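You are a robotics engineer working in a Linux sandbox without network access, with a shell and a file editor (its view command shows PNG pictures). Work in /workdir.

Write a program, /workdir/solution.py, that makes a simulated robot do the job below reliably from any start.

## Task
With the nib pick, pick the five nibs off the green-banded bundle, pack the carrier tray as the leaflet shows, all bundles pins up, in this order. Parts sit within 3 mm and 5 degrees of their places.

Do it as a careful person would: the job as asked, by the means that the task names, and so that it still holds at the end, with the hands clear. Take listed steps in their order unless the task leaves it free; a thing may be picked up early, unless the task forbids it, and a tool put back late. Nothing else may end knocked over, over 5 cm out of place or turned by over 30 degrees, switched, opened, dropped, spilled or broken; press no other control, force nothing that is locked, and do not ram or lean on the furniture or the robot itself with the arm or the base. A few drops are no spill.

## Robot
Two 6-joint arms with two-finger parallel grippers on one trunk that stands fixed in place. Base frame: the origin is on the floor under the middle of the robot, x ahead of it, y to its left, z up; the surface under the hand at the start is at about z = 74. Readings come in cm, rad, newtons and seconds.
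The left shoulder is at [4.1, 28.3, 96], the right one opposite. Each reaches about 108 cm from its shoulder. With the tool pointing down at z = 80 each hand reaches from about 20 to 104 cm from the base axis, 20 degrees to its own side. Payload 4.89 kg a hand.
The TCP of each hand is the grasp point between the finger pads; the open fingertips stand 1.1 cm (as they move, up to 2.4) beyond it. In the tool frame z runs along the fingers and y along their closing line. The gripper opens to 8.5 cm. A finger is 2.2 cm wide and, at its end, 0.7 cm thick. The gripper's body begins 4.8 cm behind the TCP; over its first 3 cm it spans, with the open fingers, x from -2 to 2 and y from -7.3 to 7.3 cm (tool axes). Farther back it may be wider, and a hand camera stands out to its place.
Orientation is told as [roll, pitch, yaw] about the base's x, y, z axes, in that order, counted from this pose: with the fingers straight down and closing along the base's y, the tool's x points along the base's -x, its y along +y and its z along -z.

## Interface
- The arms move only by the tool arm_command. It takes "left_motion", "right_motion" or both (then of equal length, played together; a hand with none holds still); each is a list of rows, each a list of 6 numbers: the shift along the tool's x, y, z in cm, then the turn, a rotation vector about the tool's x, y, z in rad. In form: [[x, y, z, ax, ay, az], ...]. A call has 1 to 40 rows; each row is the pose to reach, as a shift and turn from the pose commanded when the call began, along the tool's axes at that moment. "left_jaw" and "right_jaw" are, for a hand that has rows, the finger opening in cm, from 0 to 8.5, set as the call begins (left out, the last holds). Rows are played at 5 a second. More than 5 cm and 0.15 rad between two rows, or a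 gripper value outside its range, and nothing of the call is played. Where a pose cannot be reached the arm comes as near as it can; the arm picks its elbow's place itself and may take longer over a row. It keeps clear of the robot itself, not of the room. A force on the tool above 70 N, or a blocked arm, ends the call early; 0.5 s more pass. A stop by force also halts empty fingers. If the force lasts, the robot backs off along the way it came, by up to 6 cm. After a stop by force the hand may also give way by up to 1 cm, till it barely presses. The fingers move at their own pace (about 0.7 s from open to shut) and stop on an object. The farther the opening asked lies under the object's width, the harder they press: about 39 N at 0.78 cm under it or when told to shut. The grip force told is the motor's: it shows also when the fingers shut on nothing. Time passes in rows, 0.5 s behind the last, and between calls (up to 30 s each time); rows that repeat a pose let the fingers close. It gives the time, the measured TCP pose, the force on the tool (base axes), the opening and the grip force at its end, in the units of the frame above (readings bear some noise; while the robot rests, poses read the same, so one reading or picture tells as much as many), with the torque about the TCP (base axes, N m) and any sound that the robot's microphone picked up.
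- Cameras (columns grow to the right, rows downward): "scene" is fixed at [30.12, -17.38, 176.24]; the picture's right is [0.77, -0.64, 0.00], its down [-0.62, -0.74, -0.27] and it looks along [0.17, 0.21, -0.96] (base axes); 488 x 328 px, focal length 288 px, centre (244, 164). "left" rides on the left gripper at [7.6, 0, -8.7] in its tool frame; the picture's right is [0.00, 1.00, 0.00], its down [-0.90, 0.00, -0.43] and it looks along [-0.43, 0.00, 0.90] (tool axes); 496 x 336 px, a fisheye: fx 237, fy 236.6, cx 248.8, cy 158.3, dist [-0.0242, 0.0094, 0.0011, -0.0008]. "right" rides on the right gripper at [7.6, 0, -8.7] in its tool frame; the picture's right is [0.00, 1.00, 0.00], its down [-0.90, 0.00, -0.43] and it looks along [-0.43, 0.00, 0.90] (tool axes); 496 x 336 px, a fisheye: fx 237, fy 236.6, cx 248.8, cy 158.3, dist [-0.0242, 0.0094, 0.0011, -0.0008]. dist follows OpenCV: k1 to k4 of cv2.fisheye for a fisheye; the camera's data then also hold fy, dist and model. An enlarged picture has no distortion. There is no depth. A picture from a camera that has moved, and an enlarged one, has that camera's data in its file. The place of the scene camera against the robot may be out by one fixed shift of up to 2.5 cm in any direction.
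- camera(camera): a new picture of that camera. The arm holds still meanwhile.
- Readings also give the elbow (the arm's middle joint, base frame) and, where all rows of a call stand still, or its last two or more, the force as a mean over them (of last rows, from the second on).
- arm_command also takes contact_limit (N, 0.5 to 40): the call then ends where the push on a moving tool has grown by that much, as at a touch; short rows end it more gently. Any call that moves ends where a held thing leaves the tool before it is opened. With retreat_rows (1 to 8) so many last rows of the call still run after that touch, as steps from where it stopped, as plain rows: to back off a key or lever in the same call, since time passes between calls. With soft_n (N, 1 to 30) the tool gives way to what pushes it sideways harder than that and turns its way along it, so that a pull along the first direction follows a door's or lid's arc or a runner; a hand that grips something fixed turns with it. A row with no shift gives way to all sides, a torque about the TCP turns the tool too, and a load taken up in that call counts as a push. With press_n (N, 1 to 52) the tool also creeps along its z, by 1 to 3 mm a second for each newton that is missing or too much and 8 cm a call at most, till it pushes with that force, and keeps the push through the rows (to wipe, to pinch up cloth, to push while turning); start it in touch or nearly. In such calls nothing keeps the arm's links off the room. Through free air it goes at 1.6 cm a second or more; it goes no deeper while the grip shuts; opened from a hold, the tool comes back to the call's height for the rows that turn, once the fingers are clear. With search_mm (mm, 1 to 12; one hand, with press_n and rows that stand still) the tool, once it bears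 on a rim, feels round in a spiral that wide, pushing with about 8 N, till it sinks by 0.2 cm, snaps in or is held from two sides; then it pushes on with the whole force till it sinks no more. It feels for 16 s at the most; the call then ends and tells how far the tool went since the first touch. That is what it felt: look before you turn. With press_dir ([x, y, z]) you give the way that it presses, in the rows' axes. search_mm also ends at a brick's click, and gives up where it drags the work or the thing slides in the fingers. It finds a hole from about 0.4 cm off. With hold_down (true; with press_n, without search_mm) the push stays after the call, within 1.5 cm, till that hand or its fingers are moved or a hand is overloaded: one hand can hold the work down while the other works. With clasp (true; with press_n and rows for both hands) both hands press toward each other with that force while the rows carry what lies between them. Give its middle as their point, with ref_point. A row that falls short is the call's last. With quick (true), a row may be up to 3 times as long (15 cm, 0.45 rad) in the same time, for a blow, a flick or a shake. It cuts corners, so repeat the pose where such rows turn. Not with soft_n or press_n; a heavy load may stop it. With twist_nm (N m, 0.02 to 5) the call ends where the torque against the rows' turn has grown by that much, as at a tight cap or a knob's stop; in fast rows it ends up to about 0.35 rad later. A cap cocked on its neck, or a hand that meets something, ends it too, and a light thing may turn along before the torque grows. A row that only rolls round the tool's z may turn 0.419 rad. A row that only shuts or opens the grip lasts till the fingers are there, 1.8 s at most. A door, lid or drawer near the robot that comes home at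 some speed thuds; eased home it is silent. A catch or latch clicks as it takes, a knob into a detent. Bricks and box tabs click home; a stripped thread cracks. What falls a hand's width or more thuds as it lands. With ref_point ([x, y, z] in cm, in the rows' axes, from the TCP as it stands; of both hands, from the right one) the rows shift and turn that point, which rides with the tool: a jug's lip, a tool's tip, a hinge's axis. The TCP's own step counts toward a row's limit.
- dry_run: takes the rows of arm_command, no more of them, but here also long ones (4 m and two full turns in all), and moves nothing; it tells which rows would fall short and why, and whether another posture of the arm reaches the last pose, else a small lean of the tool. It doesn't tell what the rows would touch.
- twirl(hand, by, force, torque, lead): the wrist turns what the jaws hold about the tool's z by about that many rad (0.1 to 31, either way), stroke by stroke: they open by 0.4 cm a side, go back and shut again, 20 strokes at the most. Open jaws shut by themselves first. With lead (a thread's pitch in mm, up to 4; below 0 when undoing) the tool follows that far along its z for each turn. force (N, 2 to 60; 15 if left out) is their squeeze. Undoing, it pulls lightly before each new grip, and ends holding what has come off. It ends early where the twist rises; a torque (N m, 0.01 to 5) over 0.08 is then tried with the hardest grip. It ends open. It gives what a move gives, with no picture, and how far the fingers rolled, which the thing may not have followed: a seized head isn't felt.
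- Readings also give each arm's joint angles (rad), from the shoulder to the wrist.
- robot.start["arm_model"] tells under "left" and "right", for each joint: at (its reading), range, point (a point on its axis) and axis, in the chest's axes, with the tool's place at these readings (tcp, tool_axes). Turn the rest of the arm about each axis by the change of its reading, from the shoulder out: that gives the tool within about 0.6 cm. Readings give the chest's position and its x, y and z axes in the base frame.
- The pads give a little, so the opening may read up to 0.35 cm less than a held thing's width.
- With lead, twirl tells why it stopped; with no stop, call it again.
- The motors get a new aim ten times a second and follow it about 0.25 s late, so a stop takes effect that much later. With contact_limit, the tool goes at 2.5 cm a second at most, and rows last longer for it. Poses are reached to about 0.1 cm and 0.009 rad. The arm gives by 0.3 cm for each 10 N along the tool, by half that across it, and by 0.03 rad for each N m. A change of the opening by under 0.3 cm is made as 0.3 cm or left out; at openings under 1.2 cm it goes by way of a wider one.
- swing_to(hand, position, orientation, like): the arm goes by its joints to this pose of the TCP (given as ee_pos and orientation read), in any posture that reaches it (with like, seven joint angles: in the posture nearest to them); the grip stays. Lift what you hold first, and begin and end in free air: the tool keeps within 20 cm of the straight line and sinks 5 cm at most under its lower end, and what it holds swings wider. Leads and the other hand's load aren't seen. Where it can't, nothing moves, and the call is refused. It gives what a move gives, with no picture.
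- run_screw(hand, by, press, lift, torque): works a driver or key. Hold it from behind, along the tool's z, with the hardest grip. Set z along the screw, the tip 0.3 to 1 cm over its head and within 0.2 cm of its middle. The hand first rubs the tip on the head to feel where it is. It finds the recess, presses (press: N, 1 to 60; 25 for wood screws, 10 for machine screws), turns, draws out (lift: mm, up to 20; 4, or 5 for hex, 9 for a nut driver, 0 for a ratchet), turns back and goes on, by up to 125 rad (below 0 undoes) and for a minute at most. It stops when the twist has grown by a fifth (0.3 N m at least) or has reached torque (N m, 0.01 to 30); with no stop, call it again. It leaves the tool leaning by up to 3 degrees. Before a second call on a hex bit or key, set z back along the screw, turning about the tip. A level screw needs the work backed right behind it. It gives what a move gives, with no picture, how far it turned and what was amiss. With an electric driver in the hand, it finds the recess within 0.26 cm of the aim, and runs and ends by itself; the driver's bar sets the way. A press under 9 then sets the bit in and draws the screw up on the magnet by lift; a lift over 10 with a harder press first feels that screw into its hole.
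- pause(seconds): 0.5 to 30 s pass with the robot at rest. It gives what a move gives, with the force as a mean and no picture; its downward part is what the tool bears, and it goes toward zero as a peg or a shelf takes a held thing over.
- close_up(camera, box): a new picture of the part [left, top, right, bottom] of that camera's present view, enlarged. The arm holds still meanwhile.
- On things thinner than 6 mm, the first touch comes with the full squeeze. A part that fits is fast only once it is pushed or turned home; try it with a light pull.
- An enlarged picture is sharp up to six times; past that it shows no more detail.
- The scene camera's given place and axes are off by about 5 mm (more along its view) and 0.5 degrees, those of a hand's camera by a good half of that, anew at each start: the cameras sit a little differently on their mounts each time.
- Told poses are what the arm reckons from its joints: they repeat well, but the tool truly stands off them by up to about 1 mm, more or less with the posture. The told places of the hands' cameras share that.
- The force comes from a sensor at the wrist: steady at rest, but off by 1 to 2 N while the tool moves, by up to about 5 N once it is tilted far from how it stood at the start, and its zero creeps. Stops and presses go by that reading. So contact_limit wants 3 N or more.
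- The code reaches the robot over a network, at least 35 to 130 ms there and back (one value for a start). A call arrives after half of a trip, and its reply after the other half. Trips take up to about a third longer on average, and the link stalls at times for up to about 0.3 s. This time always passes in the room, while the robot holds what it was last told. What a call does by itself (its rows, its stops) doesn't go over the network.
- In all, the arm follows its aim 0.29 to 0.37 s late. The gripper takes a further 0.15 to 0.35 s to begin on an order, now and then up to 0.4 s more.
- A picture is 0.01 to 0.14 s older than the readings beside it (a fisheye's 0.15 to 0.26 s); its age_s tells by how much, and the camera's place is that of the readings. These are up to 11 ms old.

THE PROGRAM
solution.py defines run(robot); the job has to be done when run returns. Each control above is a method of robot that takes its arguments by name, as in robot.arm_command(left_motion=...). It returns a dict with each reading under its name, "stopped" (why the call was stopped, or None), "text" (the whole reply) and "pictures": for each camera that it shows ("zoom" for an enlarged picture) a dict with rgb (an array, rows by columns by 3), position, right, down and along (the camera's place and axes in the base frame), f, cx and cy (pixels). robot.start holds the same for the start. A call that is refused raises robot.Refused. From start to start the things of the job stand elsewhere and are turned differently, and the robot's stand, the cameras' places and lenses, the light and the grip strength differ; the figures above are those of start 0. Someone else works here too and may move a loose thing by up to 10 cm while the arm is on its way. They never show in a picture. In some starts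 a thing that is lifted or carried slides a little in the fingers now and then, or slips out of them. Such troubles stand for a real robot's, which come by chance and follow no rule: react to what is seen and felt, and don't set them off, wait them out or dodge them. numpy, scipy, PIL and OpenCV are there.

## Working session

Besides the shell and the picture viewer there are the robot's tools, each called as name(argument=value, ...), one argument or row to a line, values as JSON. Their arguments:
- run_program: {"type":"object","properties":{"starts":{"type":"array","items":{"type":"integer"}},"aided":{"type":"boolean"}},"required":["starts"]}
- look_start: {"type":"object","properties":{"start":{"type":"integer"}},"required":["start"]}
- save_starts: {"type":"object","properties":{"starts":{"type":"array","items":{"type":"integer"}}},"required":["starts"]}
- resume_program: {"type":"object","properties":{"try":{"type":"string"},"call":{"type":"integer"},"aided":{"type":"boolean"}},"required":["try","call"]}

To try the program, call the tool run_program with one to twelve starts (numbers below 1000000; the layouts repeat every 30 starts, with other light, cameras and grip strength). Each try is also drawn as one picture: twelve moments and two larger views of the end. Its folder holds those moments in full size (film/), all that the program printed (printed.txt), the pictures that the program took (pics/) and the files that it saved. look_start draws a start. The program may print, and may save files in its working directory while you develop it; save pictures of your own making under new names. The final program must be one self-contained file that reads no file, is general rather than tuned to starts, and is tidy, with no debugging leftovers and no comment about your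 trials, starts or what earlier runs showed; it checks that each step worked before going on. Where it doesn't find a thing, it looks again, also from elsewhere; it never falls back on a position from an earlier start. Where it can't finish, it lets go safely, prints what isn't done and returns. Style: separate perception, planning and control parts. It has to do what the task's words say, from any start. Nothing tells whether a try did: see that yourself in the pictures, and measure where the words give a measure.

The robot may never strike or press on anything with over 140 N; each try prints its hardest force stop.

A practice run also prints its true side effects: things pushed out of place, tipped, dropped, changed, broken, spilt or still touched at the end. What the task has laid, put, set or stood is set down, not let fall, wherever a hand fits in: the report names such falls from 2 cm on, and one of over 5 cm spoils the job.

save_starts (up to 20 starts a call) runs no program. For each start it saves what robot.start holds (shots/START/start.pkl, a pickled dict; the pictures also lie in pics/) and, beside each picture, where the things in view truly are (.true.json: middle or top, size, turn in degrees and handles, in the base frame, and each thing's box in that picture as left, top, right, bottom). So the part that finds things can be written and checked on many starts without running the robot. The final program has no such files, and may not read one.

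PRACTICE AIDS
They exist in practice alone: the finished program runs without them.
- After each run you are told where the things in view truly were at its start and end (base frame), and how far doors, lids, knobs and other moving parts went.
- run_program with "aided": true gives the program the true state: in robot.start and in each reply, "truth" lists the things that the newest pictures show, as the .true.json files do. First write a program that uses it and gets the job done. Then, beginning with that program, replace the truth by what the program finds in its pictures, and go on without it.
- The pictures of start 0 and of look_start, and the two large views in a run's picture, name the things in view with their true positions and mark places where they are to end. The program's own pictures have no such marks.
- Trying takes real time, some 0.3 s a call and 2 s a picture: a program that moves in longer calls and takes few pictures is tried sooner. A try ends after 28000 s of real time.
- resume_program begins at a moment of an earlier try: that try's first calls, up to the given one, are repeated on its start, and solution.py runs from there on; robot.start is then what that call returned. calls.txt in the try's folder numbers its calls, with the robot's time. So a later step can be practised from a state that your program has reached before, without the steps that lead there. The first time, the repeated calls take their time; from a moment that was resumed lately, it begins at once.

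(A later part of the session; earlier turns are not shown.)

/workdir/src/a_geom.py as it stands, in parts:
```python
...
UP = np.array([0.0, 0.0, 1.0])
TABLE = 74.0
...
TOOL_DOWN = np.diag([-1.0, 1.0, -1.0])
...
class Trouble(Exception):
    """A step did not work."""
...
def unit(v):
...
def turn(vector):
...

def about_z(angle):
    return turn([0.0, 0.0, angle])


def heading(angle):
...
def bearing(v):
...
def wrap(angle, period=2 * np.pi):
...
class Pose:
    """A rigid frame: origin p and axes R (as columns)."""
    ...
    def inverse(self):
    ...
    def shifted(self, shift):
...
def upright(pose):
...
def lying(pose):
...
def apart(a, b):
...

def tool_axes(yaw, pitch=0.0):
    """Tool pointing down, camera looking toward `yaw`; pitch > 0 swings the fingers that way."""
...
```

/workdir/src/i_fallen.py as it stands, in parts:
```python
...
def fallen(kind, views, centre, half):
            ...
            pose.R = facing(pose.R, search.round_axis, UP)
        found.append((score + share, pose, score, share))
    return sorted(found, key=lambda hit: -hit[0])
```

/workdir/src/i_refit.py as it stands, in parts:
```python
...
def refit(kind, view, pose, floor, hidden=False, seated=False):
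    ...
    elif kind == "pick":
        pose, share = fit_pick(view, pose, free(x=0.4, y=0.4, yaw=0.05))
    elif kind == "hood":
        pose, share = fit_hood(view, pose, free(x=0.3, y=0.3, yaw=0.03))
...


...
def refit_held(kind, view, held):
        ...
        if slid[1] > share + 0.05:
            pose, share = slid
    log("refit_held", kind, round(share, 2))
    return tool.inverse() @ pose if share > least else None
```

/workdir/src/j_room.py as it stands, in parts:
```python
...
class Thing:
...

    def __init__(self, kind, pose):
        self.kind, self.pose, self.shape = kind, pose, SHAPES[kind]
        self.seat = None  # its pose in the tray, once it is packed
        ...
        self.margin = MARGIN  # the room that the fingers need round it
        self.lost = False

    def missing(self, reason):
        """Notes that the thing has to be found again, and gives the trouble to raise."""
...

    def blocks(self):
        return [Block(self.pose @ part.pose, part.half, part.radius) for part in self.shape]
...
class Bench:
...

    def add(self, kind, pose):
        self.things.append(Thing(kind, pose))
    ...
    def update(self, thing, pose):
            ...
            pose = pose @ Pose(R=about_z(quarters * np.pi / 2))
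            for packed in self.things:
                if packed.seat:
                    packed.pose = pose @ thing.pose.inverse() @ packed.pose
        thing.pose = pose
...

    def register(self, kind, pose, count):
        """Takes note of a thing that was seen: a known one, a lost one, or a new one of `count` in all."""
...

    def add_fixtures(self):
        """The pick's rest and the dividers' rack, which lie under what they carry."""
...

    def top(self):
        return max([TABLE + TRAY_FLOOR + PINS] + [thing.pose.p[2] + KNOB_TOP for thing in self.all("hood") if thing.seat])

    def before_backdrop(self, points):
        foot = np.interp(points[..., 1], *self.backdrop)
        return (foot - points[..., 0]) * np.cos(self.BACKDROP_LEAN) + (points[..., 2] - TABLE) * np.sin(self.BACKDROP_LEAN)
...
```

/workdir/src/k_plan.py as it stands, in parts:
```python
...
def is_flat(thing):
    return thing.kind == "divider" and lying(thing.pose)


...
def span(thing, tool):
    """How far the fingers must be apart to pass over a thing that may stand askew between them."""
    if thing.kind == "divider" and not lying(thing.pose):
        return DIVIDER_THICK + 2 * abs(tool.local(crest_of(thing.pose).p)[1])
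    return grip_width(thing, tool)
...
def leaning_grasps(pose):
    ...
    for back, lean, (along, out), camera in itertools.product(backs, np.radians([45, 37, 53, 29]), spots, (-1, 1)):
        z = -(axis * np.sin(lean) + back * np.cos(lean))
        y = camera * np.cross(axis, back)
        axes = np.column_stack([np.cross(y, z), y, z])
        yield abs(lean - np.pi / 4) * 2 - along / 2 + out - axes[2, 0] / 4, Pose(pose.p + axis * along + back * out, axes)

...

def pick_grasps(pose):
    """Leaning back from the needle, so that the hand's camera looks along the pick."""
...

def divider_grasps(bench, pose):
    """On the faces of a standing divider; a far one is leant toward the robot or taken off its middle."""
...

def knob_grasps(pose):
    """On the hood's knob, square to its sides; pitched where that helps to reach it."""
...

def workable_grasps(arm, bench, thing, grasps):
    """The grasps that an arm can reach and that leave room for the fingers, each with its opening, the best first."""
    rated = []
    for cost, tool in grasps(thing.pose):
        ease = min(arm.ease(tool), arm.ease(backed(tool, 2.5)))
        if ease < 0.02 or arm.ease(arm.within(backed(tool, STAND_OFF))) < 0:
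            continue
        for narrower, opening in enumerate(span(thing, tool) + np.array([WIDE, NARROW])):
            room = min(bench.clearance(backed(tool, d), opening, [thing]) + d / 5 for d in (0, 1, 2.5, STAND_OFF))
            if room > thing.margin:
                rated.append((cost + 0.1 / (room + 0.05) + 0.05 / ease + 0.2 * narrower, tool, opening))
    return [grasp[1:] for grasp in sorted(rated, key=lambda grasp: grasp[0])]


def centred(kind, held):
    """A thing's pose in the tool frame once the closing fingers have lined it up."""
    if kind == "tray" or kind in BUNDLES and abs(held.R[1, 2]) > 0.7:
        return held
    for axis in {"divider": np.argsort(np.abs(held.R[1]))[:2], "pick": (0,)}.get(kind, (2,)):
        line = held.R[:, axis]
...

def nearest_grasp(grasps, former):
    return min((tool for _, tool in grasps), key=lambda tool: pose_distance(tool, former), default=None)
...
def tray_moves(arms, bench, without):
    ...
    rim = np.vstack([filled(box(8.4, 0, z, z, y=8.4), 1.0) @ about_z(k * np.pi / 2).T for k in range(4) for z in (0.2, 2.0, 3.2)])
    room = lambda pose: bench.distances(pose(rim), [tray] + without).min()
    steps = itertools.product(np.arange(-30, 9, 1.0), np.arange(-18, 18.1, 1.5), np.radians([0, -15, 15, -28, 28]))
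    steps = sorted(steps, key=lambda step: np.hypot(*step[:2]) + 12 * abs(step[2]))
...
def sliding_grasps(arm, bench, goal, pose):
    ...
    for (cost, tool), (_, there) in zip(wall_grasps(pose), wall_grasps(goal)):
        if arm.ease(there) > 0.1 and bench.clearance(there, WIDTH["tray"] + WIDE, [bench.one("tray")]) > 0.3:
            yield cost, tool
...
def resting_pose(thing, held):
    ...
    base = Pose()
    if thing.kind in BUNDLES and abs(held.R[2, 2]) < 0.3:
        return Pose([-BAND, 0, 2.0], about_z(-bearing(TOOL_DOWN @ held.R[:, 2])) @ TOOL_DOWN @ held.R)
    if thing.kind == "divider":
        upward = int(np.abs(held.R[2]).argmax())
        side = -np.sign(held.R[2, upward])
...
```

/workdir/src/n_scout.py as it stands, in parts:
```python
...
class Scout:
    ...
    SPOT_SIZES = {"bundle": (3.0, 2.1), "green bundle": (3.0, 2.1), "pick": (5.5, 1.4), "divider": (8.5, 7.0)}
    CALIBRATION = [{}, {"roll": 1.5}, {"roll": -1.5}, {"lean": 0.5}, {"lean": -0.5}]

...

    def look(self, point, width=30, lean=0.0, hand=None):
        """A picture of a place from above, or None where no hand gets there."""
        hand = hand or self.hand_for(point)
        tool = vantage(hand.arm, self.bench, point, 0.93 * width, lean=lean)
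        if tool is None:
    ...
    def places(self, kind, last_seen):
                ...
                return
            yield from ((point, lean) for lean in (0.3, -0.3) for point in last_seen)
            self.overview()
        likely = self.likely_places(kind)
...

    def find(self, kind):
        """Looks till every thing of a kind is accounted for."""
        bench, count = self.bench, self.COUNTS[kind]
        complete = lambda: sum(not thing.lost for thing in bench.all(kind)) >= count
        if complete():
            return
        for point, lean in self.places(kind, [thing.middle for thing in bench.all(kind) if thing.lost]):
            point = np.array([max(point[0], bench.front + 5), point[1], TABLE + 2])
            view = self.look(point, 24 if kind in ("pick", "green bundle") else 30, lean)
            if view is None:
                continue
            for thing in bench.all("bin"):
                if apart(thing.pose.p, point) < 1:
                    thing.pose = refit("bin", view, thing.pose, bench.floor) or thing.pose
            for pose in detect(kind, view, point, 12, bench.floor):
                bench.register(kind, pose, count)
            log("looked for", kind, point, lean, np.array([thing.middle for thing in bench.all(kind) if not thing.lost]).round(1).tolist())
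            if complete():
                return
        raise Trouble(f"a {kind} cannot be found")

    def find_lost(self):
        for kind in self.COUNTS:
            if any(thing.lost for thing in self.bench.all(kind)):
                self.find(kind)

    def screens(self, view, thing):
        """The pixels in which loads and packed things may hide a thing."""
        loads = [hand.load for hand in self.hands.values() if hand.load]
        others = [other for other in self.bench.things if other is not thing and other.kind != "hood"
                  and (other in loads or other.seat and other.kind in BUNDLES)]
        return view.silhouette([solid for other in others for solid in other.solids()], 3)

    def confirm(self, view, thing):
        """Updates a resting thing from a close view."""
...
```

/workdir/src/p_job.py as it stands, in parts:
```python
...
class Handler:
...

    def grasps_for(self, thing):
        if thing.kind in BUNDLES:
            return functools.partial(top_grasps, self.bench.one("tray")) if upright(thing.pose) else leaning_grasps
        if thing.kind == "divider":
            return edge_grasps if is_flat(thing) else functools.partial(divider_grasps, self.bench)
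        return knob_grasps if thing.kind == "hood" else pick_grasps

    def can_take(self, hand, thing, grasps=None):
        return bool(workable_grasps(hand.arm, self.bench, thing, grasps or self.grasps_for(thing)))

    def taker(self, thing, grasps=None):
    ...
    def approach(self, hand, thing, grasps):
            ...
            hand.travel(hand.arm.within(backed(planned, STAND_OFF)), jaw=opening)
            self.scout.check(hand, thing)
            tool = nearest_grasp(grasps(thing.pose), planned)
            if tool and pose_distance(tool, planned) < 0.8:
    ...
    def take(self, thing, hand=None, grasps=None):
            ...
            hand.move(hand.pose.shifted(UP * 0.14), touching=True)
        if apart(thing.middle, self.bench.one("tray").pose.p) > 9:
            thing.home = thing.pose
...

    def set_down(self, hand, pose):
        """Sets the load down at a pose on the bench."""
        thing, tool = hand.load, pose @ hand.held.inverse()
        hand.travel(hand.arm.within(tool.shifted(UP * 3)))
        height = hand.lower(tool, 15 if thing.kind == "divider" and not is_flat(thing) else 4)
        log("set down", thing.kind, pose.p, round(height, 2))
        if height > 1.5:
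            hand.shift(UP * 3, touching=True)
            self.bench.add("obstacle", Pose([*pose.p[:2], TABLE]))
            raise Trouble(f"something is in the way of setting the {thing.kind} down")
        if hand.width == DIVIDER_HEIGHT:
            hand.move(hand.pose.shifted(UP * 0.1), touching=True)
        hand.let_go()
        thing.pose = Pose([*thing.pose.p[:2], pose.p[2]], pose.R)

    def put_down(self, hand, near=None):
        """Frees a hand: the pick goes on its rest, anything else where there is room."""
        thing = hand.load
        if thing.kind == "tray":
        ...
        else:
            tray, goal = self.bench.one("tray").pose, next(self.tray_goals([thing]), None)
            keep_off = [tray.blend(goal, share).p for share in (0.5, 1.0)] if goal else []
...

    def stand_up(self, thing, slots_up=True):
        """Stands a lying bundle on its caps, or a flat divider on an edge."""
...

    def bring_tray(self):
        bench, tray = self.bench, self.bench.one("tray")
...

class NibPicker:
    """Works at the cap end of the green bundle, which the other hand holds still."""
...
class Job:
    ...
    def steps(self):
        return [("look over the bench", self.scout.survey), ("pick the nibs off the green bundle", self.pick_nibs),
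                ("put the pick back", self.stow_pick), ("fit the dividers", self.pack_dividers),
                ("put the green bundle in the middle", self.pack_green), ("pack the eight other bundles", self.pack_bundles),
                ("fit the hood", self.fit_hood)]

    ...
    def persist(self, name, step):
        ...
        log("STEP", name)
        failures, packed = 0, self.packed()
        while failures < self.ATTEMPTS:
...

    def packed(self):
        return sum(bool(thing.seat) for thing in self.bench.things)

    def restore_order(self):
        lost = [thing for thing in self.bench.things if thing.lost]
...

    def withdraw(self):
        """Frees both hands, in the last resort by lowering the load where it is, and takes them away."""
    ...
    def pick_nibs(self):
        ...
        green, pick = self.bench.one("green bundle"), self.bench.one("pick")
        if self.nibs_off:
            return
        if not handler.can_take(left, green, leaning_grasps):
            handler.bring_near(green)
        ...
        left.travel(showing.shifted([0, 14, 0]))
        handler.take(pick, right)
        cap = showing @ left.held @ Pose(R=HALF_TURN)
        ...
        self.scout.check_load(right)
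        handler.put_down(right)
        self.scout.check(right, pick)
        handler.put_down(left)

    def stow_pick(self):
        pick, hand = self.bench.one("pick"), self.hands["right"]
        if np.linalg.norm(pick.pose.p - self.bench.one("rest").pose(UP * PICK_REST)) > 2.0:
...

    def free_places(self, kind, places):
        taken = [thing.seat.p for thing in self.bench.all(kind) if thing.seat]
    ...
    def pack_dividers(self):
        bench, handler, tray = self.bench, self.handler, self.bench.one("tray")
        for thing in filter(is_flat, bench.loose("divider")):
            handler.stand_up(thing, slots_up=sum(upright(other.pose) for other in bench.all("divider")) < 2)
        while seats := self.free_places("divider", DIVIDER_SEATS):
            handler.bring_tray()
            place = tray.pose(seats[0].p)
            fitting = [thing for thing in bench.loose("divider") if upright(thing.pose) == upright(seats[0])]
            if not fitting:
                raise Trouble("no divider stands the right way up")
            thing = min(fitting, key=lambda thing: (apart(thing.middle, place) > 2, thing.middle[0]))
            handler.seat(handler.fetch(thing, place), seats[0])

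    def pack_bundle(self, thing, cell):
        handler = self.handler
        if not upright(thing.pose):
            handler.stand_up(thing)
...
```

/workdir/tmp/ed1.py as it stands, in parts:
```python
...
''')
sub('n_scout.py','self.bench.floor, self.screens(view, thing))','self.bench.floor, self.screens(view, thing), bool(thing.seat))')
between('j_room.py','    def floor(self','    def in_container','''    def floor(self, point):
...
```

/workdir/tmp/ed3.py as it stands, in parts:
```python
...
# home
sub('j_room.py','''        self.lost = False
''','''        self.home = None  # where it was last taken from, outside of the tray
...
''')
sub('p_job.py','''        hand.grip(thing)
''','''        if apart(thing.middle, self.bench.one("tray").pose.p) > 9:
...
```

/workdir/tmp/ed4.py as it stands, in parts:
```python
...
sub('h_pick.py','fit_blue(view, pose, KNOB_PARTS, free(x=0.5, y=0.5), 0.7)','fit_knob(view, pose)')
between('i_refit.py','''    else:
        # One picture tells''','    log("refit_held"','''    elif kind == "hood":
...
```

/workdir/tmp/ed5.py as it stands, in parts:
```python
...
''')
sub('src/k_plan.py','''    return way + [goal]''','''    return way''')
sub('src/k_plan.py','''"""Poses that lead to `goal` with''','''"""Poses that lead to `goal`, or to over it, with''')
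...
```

```bash
cd /workdir && python3 - <<'EOF'
import sys; sys.path.insert(0,'tmp')
from sub import *
f='i_fallen.py'
sub(f,'''        found.append((score + share, pose, score, share))
    return sorted(found, key=lambda hit: -hit[0])
''','''        log("fallen", kind, pose.p, np.degrees(np.arccos(pose.R[2, 2])).round(), round(score, 2), round(share, 2))
        found.append((score + share, pose))
    return [pose for merit, pose in sorted(found, key=lambda hit: -hit[0]) if merit > 1.3]
''')
f='a_geom.py'
sub(f,'''def about_z(''','''def levelling(axis):
    """The least rotation that makes a direction level."""
    return turn(unit(np.cross(UP, axis)) * np.arcsin(axis[2]))


def about_z(''')
sub(f,'''def tool_axes(''','''def axes_along(z, y):
    return np.column_stack([np.cross(y, z), y, z])


def tool_axes(''')

f='j_room.py'
sub(f,'''        self.lost = False

    def missing''','''        self.askew = False  # whether it leans on something or lies on top of it
        self.balked = False  # whether it met something when it was last to be set down
        self.lost = False

    def missing''')
sub(f,'''    def blocks(self):''','''    def is_like(self, other, distance, angle):
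        """Whether two things lie about alike, end for end or not."""
        axis = {"pick": 0, "divider": 1}.get(self.kind, 2)
        return np.linalg.norm(self.middle - other.middle) < distance and abs(self.pose.R[:, axis] @ other.pose.R[:, axis]) > np.cos(angle)

    def blocks(self):''')
between(f,'    def register(','    def add_fixtures','''    def is_new(self, seen):
        """Whether a thing that was seen lies on the bench and is none of those whose place is known."""
        known = [thing for thing in self.all(*(BUNDLES if seen.kind in BUNDLES else [seen.kind])) if not thing.lost]
        twins = [thing for thing in known if thing.is_like(seen, 2.0, 0.45 if seen.kind == "divider" else np.pi)]
        return not twins and self.before_backdrop(seen.middle) > 0 and seen.middle[0] > self.front - 3

    def register(self, seen, count):
        """Takes note of a thing that was seen: as a lost one, or as one more of `count` in all."""
        lost = [thing for thing in self.all(seen.kind) if thing.lost]
        if lost and self.is_new(seen):
            thing = min(lost, key=lambda thing: apart(thing.middle, seen.middle))
            self.update(thing, seen.pose)
            thing.lost, thing.askew = False, seen.askew
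            thing.seat = None if seen.askew else seat_under(self.one("tray").pose, thing)
        elif len(self.all(seen.kind)) < count and self.is_new(seen):
            self.things.append(seen)

''')
sub(f,'''    def __init__(self, kind, pose):
        self.kind, self.pose, self.shape''','''    def __init__(self, kind, pose, askew=False):
        self.kind, self.pose, self.shape''')
sub(f,'self.askew = False  #','self.askew = askew  #')
sub(f,'''    def top(self):
        return max([TABLE + TRAY_FLOOR + PINS] + [thing.pose.p[2] + KNOB_TOP for thing in self.all("hood") if thing.seat])
''','''    def top(self):
        """The height that nothing on the bench rises above."""
        high = [thing for thing in self.things if thing.askew or thing.kind == "hood" and thing.seat]
        return max([TABLE + TRAY_FLOOR + PINS] + [np.vstack(thing.solids())[:, 2].max() for thing in high])
''')

f='n_scout.py'
sub(f,'''    CALIBRATION =''','''    ROUND = [{"lean": 0.4, "pitch": -0.35}, {"pitch": 0.2}, {"lean": -0.4, "pitch": -0.35}]
    CALIBRATION =''')
sub(f,'def look(self, point, width=30, lean=0.0, hand=None):','def look(self, point, width=30, hand=None, **slant):')
sub(f,'0.93 * width, lean=lean)','0.93 * width, **slant)')
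sub(f,'''            yield from ((point, lean) for lean in (0.3, -0.3) for point in last_seen)
''','')
between(f,'    def find(self','    def find_lost','''    def find(self, kind):
        """Looks till every thing of a kind is accounted for."""
        bench, count = self.bench, self.COUNTS[kind]
        complete = lambda: sum(not thing.lost for thing in bench.all(kind)) >= count
        if complete():
            return
        last_seen = [thing.middle for thing in bench.all(kind) if thing.lost]
        for point, lean in self.places(kind, last_seen):
            point = np.array([max(point[0], bench.front + 5), point[1], TABLE + 2])
            view = self.look(point, 24 if kind in ("pick", "green bundle") else 30, lean=lean)
            if view is None:
                continue
            for thing in bench.all("bin"):
                if apart(thing.pose.p, point) < 1:
                    thing.pose = refit("bin", view, thing.pose, bench.floor) or thing.pose
            seen = [Thing(kind, pose) for pose in detect(kind, view, point, 12, bench.floor)]
            if last_seen and kind in SEARCHES:
                seen = self.look_round(kind, point, view, list(filter(bench.is_new, seen)))
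            for thing in seen:
                bench.register(thing, count)
            log("looked for", kind, point, lean, [(thing.middle.round(1).tolist(), int(thing.askew)) for thing in bench.all(kind) if not thing.lost and (thing.askew or apart(thing.middle, point) < 18)])
            if complete():
                return
        raise Trouble(f"a {kind} cannot be found")

    def look_round(self, kind, point, view, level):
        """Sees from three more sides whether things that seem to lie level do so, and finds those that lie askew."""
        point = np.array([*level[0].middle[:2], point[2]]) if level else point
        views = [view] + list(filter(None, (self.look(point, 27, **slant) for slant in self.ROUND)))
        leaning = [Thing(kind, pose, askew=True) for pose in fallen(kind, views, point, 12)] if len(views) > 2 else []
        log_round(kind, level, leaning)
        return [next((other for other in level if other.is_like(thing, 0.6, 0.2)), thing) for thing in leaning] + level

''')

f='i_refit.py'
sub(f,'''        pose, share = fit_pick(view, pose, free(x=0.4, y=0.4, yaw=0.05))
''','''        fits = [fit_pick(view, pose @ Pose([along, 0, 0]), free(x=0.4, y=0.4, yaw=0.05)) for along in (0, -1, 1, -2, 2)]
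        pose, share = max(fits, key=lambda fit: fit[1])
        share *= share > 0.65
''')
sub(f,'''            pose, share = slid
''','''            pose, share = slid
        least = 0.72 if pose.R[:, 0] @ (tool @ held).R[:, 0] > 0.97 else 0.85
''')

f='k_plan.py'
sub(f,'''    return thing.kind == "divider" and lying(thing.pose)
''','''    return thing.kind == "divider" and lying(thing.pose) and not thing.askew
''')
sub(f,'''    if thing.kind == "divider" and not lying(thing.pose):
        return DIVIDER_THICK''','''    if thing.kind == "divider" and not lying(thing.pose) and not thing.askew:
        return DIVIDER_THICK''')
sub(f,'''        z = -(axis * np.sin(lean) + back * np.cos(lean))
        y = camera * np.cross(axis, back)
        axes = np.column_stack([np.cross(y, z), y, z])
''','''        axes = axes_along(-(axis * np.sin(lean) + back * np.cos(lean)), camera * np.cross(axis, back))
''')
between(f,'def pick_grasps','def divider_grasps','''def askew_bundle_grasps(pose):
    """From any side that is open above; along the axis only where nothing else serves and the pins are up."""
    axis = pose.R[:, 2] * np.sign(pose.R[2, 2])
    leans = np.radians([0, 20, 45] + [70, 90] * bool(upright(pose)))
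    for lean, angle, along, depth in itertools.product(leans, np.radians(np.arange(0, 360, 22.5)), (0, 1.1, 2.0), (1.0, 0.5)):
        back = pose.R @ heading(angle)
        way_in = -(axis * np.sin(lean) + back * np.cos(lean))
        for camera in (-1, 1) if way_in[2] < -0.55 else ():
            tips = Pose(pose(UP * RIM / 2) + axis * along - back * depth * np.cos(lean), axes_along(way_in, camera * np.cross(axis, back)))
            yield 2 * way_in[2] + along / 2 - depth + 2 * (lean > 1), backed(tips, fingertip(WIDTH["bundle"]))


def working_grasp(pose):
    """Leaning back from the pick's needle, so that the hand's camera looks along it."""
    yield 0.0, Pose(pose.p - pose.R[:, 0] + UP * 1.3, tool_axes(pose.yaw + np.pi, -np.pi / 4))


def stowing_grasps(pose):
    """Square on the pick, where the fingers will pass the posts of its rest."""
    for along, depth, roll, yaw in itertools.product((-0.55, 0.3, -1.4, 3.9, -5.1), (0.4, 0.25, 0.1), (0, 0.3, -0.3), (0, np.pi)):
        tips = pose @ Pose([along, 0, 0], turn([roll, 0, 0])) @ Pose(-UP * depth, tool_axes(yaw))
        yield abs(along + 0.55) / 5 - 2 * depth + abs(roll) + yaw / 10, backed(tips, fingertip(WIDTH["pick"]))


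''')
sub(f,'''def knob_grasps''','''def askew_divider_grasps(pose):
    """Across its edges from the upper face, or on its faces from the upper edge."""
    face, edge = (pose.R[:, axis] * np.sign(pose.R[2, axis]) for axis in (1, 2))
    ways = [(face, edge, -depth, DIVIDER_HEIGHT) for depth in (0.5, 0.25, 0.05)]
    ways += [(edge, face, DIVIDER_HEIGHT / 2 - depth, DIVIDER_THICK) for depth in (1.6, 1.1, 0.7)]
    for (out, across, height, width), along, pitch, camera in itertools.product(ways, np.linspace(-7, 7, 11), (0, 0.35, -0.35), (-1, 1)):
        way_in = -turn(across * pitch) @ out
        if way_in[2] < -0.6:
            tips = Pose(pose([along, 0, 0]) + out * height, axes_along(way_in, camera * across))
            yield 2 * way_in[2] + abs(along) / 10 + height + 2 * abs(pitch), backed(tips, fingertip(width))


def knob_grasps''')
between(f,'def workable_grasps','def centred','''def workable_grasps(arm, bench, thing, grasps):
    """Some grasps that an arm can reach and that leave room for the fingers, each with its opening, the best first."""
    rated = []
    for cost, tool in sorted(grasps(thing.pose), key=lambda grasp: grasp[0]):
        if rated and cost > min(grasp[0] for grasp in rated):
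            break
        if thing.askew and bench.clearance(tool, grip_width(thing, tool), [thing]) < 0:
            continue
        ease = min(arm.ease(tool), arm.ease(backed(tool, 2.5)))
        if ease < 0.02 or arm.ease(arm.within(backed(tool, STAND_OFF))) < 0:
            continue
        for narrower, opening in enumerate(span(thing, tool) + np.array([WIDE, NARROW])):
            room = min(bench.clearance(backed(tool, d), opening, [thing]) + d / 5 for d in (0, 1, 2.5, STAND_OFF))
            if room > thing.margin:
                rated.append((cost + 0.1 / (room + 0.05) + 0.05 / ease + 0.2 * narrower, tool, opening))
    return [grasp[1:] for grasp in sorted(rated, key=lambda grasp: grasp[0])]


''')
sub(f,'''def nearest_grasp''','''def raking_stroke(arm, bench, thing):
    """A tool pose with shut fingertips on top of a divider, and the level shift that draws it flat onto free table; or None."""
    flat = Pose([*thing.pose.p[:2], TABLE + 0.5], about_z(thing.pose.yaw) @ turn([np.pi / 2, 0, 0]))(thing.cloud())
    room = lambda shift: min(bench.distances(flat + shift, [thing]).min(), (flat + shift)[:, 0].min() - bench.front, 2.5)
    shifts = [heading(thing.pose.yaw + angle) * far for angle in np.radians(np.arange(0, 360, 30)) for far in (4, 6, 8)]
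    edge = thing.pose.R[:, 2] * np.sign(thing.pose.R[2, 2])
    spot = thing.pose.p + edge * DIVIDER_HEIGHT / 2 * (edge[2] > 0.85)
    for shift, yaw in itertools.product(sorted(shifts, key=lambda shift: np.linalg.norm(shift) / 10 - room(shift)), (0, np.pi)):
        tool = backed(Pose(spot, tool_axes(thing.pose.yaw + yaw)), fingertip(0.0))
        way = [tool.shifted(shift * share) for share in (0, 0.25, 0.5, 0.75, 1)]
        if all(arm.ease(pose) > 0.05 and bench.clearance(pose.shifted(UP * 0.2), 0.0, [thing]) > 0.1 for pose in way):
            return tool, shift
    return None


def nearest_grasp''')
sub(f,'''    room = lambda pose: bench.distances(pose(rim), [tray] + without).min()
''','''    room = lambda pose: bench.distances(pose(rim), [tray] + bench.packed() + without).min()
''')
sub(f,'''WIDTH["tray"] + WIDE, [bench.one("tray")]) > 0.3''','''WIDTH["tray"] + WIDE, bench.all("tray") + bench.packed()) > 0.3''')
sub(f,'''    if thing.kind in BUNDLES and abs(held.R[2, 2]) < 0.3:
        return Pose([-BAND, 0, 2.0], about_z(-bearing(TOOL_DOWN @ held.R[:, 2])) @ TOOL_DOWN @ held.R)
''','''    if thing.kind in BUNDLES and held.R[2, 2] > (-0.8 if thing.askew else -0.3):
        axes = levelling(TOOL_DOWN @ held.R[:, 2]) @ TOOL_DOWN @ held.R
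        return Pose([-BAND, 0, 2.0], about_z(-bearing(axes[:, 2])) @ axes)
''')
sub(f,'''        upward = int(np.abs(held.R[2]).argmax())''','''        upward = 1 + int(np.abs(held.R[2, 1:]).argmax())''')
sub('j_room.py','''    def add(self''','''    def packed(self):
        return [thing for thing in self.things if thing.seat]

    def add(self''')
sub('j_room.py','''            for packed in self.things:
                if packed.seat:
                    packed.pose''','''            for packed in self.packed():
                packed.pose''')

f='p_job.py'
between(f,'    def grasps_for','    def can_take','''    def grasps_for(self, thing):
        if thing.kind in BUNDLES:
            level = functools.partial(top_grasps, self.bench.one("tray")) if upright(thing.pose) else leaning_grasps
            return askew_bundle_grasps if thing.askew else level
        if thing.kind == "divider":
            level = edge_grasps if is_flat(thing) else functools.partial(divider_grasps, self.bench)
            return askew_divider_grasps if thing.askew else level
        return knob_grasps if thing.kind == "hood" else stowing_grasps

''')
sub(f,'''            self.scout.check(hand, thing)
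            tool = nearest''','''            if not thing.askew:
                self.scout.check(hand, thing)
            tool = nearest''')
sub(f,'''        if apart(thing.middle, self.bench.one("tray").pose.p) > 9:''','''        if apart(thing.middle, self.bench.one("tray").pose.p) > 9 and not thing.askew:''')
between(f,'    def set_down','    def put_down','''    def set_down(self, hand, pose):
        """Sets the load down at a pose on the bench."""
        thing, tool = hand.load, pose @ hand.held.inverse()
        hand.travel(hand.arm.within(tool.shifted(UP * 3)))
        height = hand.lower(tool, 15 if hand.width == DIVIDER_THICK else 4)
        log("set down", thing.kind, pose.p, round(height, 2))
        thing.balked = height > 1.5 and not thing.balked
        if thing.balked:
            hand.shift(UP * 3, touching=True)
            self.bench.add("obstacle", Pose([*pose.p[:2], TABLE]))
            raise Trouble(f"something is in the way of setting the {thing.kind} down")
        if hand.width == DIVIDER_HEIGHT:
            hand.move(hand.pose.shifted(UP * 0.1), touching=True)
        hand.let_go()
        thing.pose = Pose([*thing.pose.p[:2], pose.p[2]], pose.R)
        thing.lost, thing.askew = thing.askew or height > 1.5, False

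''')
sub(f,'''            tray, goal = self.bench.one("tray").pose, next(self.tray_goals([thing]), None)''','''            tray, goal = self.bench.one("tray").pose, next(self.tray_goals([thing] + self.strays()), None)''')
sub(f,'''    def stand_up(self''','''    def straighten(self, thing):
        """Puts a thing that lies askew down level, to be found again."""
        if thing.kind == "divider" and not self.taker(thing):
            return self.rake(thing)
        self.put_down(self.take(thing))

    def rake(self, thing):
        """Draws a divider flat onto free table with a light push of the shut fingers, to be found again."""
        hand = self.scout.hand_for(thing.middle)
        stroke = raking_stroke(hand.arm, self.bench, thing)
        if stroke is None:
            raise thing.missing("there is no way to draw the divider free")
        tool, shift = stroke
        log("rake", tool.p, shift)
        hand.travel(hand.arm.within(tool.shifted(UP * 3)), jaw=0.0)
        hand.lower(tool, 4)
        hand.shift(shift, step=0.2, press_n=4, touching=True)
        hand.move(hand.arm.within(hand.pose.shifted(UP * 4)), step=1.0, touching=True)
        thing.pose, thing.lost = thing.pose.shifted(shift), True

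    def stand_up(self''')
between(f,'    def bring_tray','class NibPicker','''    def strays(self):
        return [thing for thing in self.bench.loose(*BUNDLES) if self.bench.floor(thing.middle) == TABLE]

    def bring_tray(self):
        """Slides the tray into reach if it is not, with any bundles that bar its way moved first."""
        bench, tray = self.bench, self.bench.one("tray")
        if not any(self.tray_goals([])) and any(self.tray_goals(self.strays())):
            for thing in self.strays():
                self.put_down(self.take(thing))
        for goal, hand in itertools.product(itertools.islice(self.tray_goals([]), 8), self.hands.values()):
            grasps = functools.partial(sliding_grasps, hand.arm, bench, goal)
            if workable_grasps(hand.arm, bench, tray, grasps):
                log("tray goal", goal.p, np.degrees(wrap(goal.yaw - tray.pose.yaw)))
                self.take(tray, hand, grasps)
                hand.move(goal.shifted(UP * 0.4) @ hand.held.inverse(), step=1.0, contact_limit=12, touching=True)
                self.put_down(hand)
                return self.scout.confirm(self.scout.look(tray.pose.p, hand=hand), tray)


# ---------------------------------------------------------- control: the nibs

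''')
sub(f,'''                ("put the pick back", self.stow_pick), ("fit the dividers", self.pack_dividers),
                ("put the green bundle in the middle", self.pack_green), ("pack the eight other bundles", self.pack_bundles),
                ("fit the hood", self.fit_hood)]''','''                ("fit the dividers", self.pack_dividers), ("put the green bundle in the middle", self.pack_green),
                ("pack the eight other bundles", self.pack_bundles), ("fit the hood", self.fit_hood),
                ("leave the pick on its rest", self.stow_pick)]''')
between(f,'        failures, packed = 0','    def withdraw','''        failures, most = 0, len(self.bench.packed())
        while failures < self.ATTEMPTS:
            try:
                self.restore_order()
                step()
                return True
            except self.troubles as trouble:
                print(f"Could not yet {name}: {trouble}.")
                log_trace()
                failures = 1 if len(self.bench.packed()) > most else failures + 1
                most = max(most, len(self.bench.packed()))
        return False

    def restore_order(self):
        """Frees the hands, finds what is lost, and puts down level what lies askew."""
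        for hand in reversed(self.hands.values()):
            if hand.load:
                with contextlib.suppress(Trouble):
                    self.scout.find_lost()
            if hand.load:
                self.handler.put_down(hand)
        for _ in range(5):
            self.scout.find_lost()
            askew = [thing for thing in self.bench.things if thing.askew]
            if not askew:
                return
            self.handler.straighten(max(askew, key=lambda thing: thing.middle[2]))
        raise Trouble("something keeps lying askew")

''')
sub(f,'''        if self.nibs_off:
            return
''','''        self.stow_pick()
        if self.nibs_off:
            return
''')
sub(f,'handler.take(pick, right)','handler.take(pick, right, working_grasp)')
sub(f,'''        handler.put_down(right)
        self.scout.check(right, pick)
        handler.put_down(left)
''','''        handler.put_down(right)
        self.scout.check(right, pick)
        handler.put_down(left)
        if not self.on_rest(pick):
            raise Trouble("the pick does not lie on its rest")
''')
between(f,'    def stow_pick','    def free_places','''    def on_rest(self, pick):
        return pick.is_like(Thing("pick", self.bench.one("rest").pose.shifted(UP * PICK_REST)), 1.0, 0.15)

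    def stow_pick(self):
        """Looks whether the pick lies on its rest, and puts it there if not."""
        pick = self.bench.one("pick")
        for _ in range(2):
            self.scout.confirm(self.scout.look(pick.pose.p, 22, hand=self.hands["right"]), pick)
            if self.on_rest(pick):
                return
            self.handler.put_down(self.handler.take(pick))
        raise Trouble("the pick does not lie on its rest")

''')
between(f,'        for thing in filter(is_flat','            handler.seat(handler.fetch(thing, place), seats[0])','''        for thing in filter(is_flat, bench.loose("divider")):
            if not handler.taker(thing):
                handler.rake(thing)
                raise Trouble("a divider had to be drawn free")
            handler.stand_up(thing, slots_up=sum(upright(other.pose) for other in bench.all("divider")) < 2)
        while seats := self.free_places("divider", DIVIDER_SEATS):
            handler.bring_tray()
            place = tray.pose(seats[0].p)
            fitting = [thing for thing in bench.loose("divider") if upright(thing.pose) == upright(seats[0])]
            if not fitting:
                handler.rake(min(bench.loose("divider"), key=lambda thing: thing.pose.p[2]))
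                raise Trouble("a divider stood the wrong way up")
            thing = min(fitting, key=lambda thing: (apart(thing.middle, place) > 2, thing.middle[0]))
''')
EOF
cat >> tmp/debug_head.py <<'EOF'
def log_round(kind, level, leaning):
    def tell(t):
        mid = t.pose([0, 0, 3.39]) if kind in BUNDLES else t.pose([0, 0, 3.25]) if kind == 'hood' else t.pose.p
        T = [x for x in STATE['truth'] if x['name'] == NAMES[kind]]
        x = min(T, key=lambda x: np.linalg.norm(np.array(x['centre']) - mid)) if T else None
        return f"{mid.round(1)} t{np.degrees(np.arccos(np.clip(t.pose.R[2, 2], -1, 1))):.0f}" + (f" (err {np.linalg.norm(mid - x['centre']):.2f} t{x['tilt']})" if x else '')
    log("round", kind, "LEVEL", *map(tell, level), "STEREO", *map(tell, leaning[:3]))
EOF
grep -n "self.look(\|scout.look(\|pick_grasps\|\.register(" src/*.py; cat build.sh
```

```text
src/n_scout.py:117:            view = self.look(point, 24 if kind in ("pick", "green bundle") else 30, lean=lean)
src/n_scout.py:127:                bench.register(thing, count)
src/n_scout.py:136:        views = [view] + list(filter(None, (self.look(point, 27, **slant) for slant in self.ROUND)))
src/p_job.py:237:                return self.scout.confirm(self.scout.look(tray.pose.p, hand=hand), tray)
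src/p_job.py:408:            self.scout.confirm(self.scout.look(pick.pose.p, 22, hand=self.hands["right"]), pick)
src/p_job.py:469:        self.scout.confirm(self.scout.look(tray.pose.p + UP * 3, 24, hand=hand), tray)
#!/bin/sh
# build.sh debug [extra.py] | final
cd /workdir
if [ "$1" = final ]; then cat src/[a-y]_*.py | grep -vE '^\s*log(_[a-z]+)?\(' > solution.py
else cat src/[a-y]_*.py tmp/debug_head.py $2 > solution.py; fi
python3 -c "import ast;ast.parse(open('solution.py').read())" && wc -l solution.py
```

```bash
cd /workdir && wc -l src/*.py && cat build.sh && cat tmp/drop.py && ./build.sh debug tmp/drop.py && python3 tmp/lint.py
```

```text
   127 src/a_geom.py
    85 src/b_kin.py
    61 src/b_parts.py
   104 src/c_view.py
   111 src/d_fit.py
   166 src/e_blue.py
   214 src/f_bundle.py
   138 src/g_divider.py
   102 src/h_pick.py
   172 src/i_fallen.py
    83 src/i_refit.py
   206 src/j_room.py
   370 src/k_plan.py
   177 src/m_ctl.py
   173 src/n_scout.py
   485 src/p_job.py
  2774 total
#!/bin/sh
# build.sh debug [extra.py] | final
cd /workdir
if [ "$1" = final ]; then cat src/[a-y]_*.py | grep -vE '^\s*log(_[a-z]+)?\(' > solution.py
else cat src/[a-y]_*.py tmp/debug_head.py $2 > solution.py; fi
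python3 -c "import ast;ast.parse(open('solution.py').read())" && wc -l solution.py

import random
DROP = dict(rng=None, count={}, p={'bundle': 0.5, 'green bundle': 0.5, 'hood': 1.0}, nibs=False)
_fly = Hand.fly
def dropping_fly(self, goal, jaw=None):
    if DROP['rng'] is None: DROP['rng'] = random.Random(int(abs(self.robot.start['left_ee_pos'][0] * 1000 + self.robot.start['right_ee_pos'][1] * 77777)))
    rng, thing = DROP['rng'], self.load
    fresh = thing and self.aim.p[2] < 88 and self.held is not DROP.get('held')
    if fresh: DROP['held'] = self.held
    if not fresh or DROP['count'].get(id(thing), 0) >= 1 or rng.random() > DROP['p'].get(thing.kind, 0):
        return _fly(self, goal, jaw)
    DROP['count'][id(thing)] = DROP['count'].get(id(thing), 0) + 1
    poses = [self.aim]
    for g in way_over(self.arm, self.bench, self.aim, self.joints, goal, self.cloud()) + [goal]:
        if np.abs(poses[-1].twist_to(g)).max() > 1e-6: poses += self.line(g, 3.0, poses[-1])
    poses = poses[1:] + poses[-1:] * 4
    k = rng.randint(1, min(12, len(poses) - 4))
    self.play(poses[:k], touching=True)
    self.load = None
    self.play(poses[k:k + 4], jaw=self.width + 0.7, touching=True)
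    self.set_jaw(0.0)
    thing.pose = self.pose @ self.held
    raise thing.missing(f"the {thing.kind} slipped out of the {self.name} hand")
Hand.fly = dropping_fly
if not DROP['nibs']: Job.pick_nibs = lambda self: None
2880 solution.py
unused local depth in gripper_solids 241
unused local side in gripper_solids 241
unused local index in outline 403
unused local tangents in profiles 428
unused local lines in profiles 428
unused local widest in fit_blue 630
unused local pose in misses 647
unused local facing in skin 730
unused local scale in fit_hanging 796
unused local along in crest_sides 894
unused local foot in crest_ends 901
unused local eye in hanging_sides 919
unused local half in hanging_sides 919
unused local x in hanging_end 932
unused local z in hanging_end 932
unused local level in standing_dividers 961
unused local tint in picks 1025
unused local step in genexpr 1079
unused local waist in bundle_search 1155
unused local edge in hood_search 1164
unused local view in __init__ 1218
undefined self in top 1545
undefined high in top 1545
undefined thing in top 1545
unused local face in askew_divider_grasps 1664
unused local edge in askew_divider_grasps 1664
unused local facing in equivalent_seats 1773
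unused local first in sweep 1916
unused local last in sweep 1916
unused local level in lower 2049
unused local loads in screens 2262
unused local tray in put_down 2386
unused local nib in inspect 2553
unused local taken in free_places 2703
unused def persistent_id
unused def persistent_load
```

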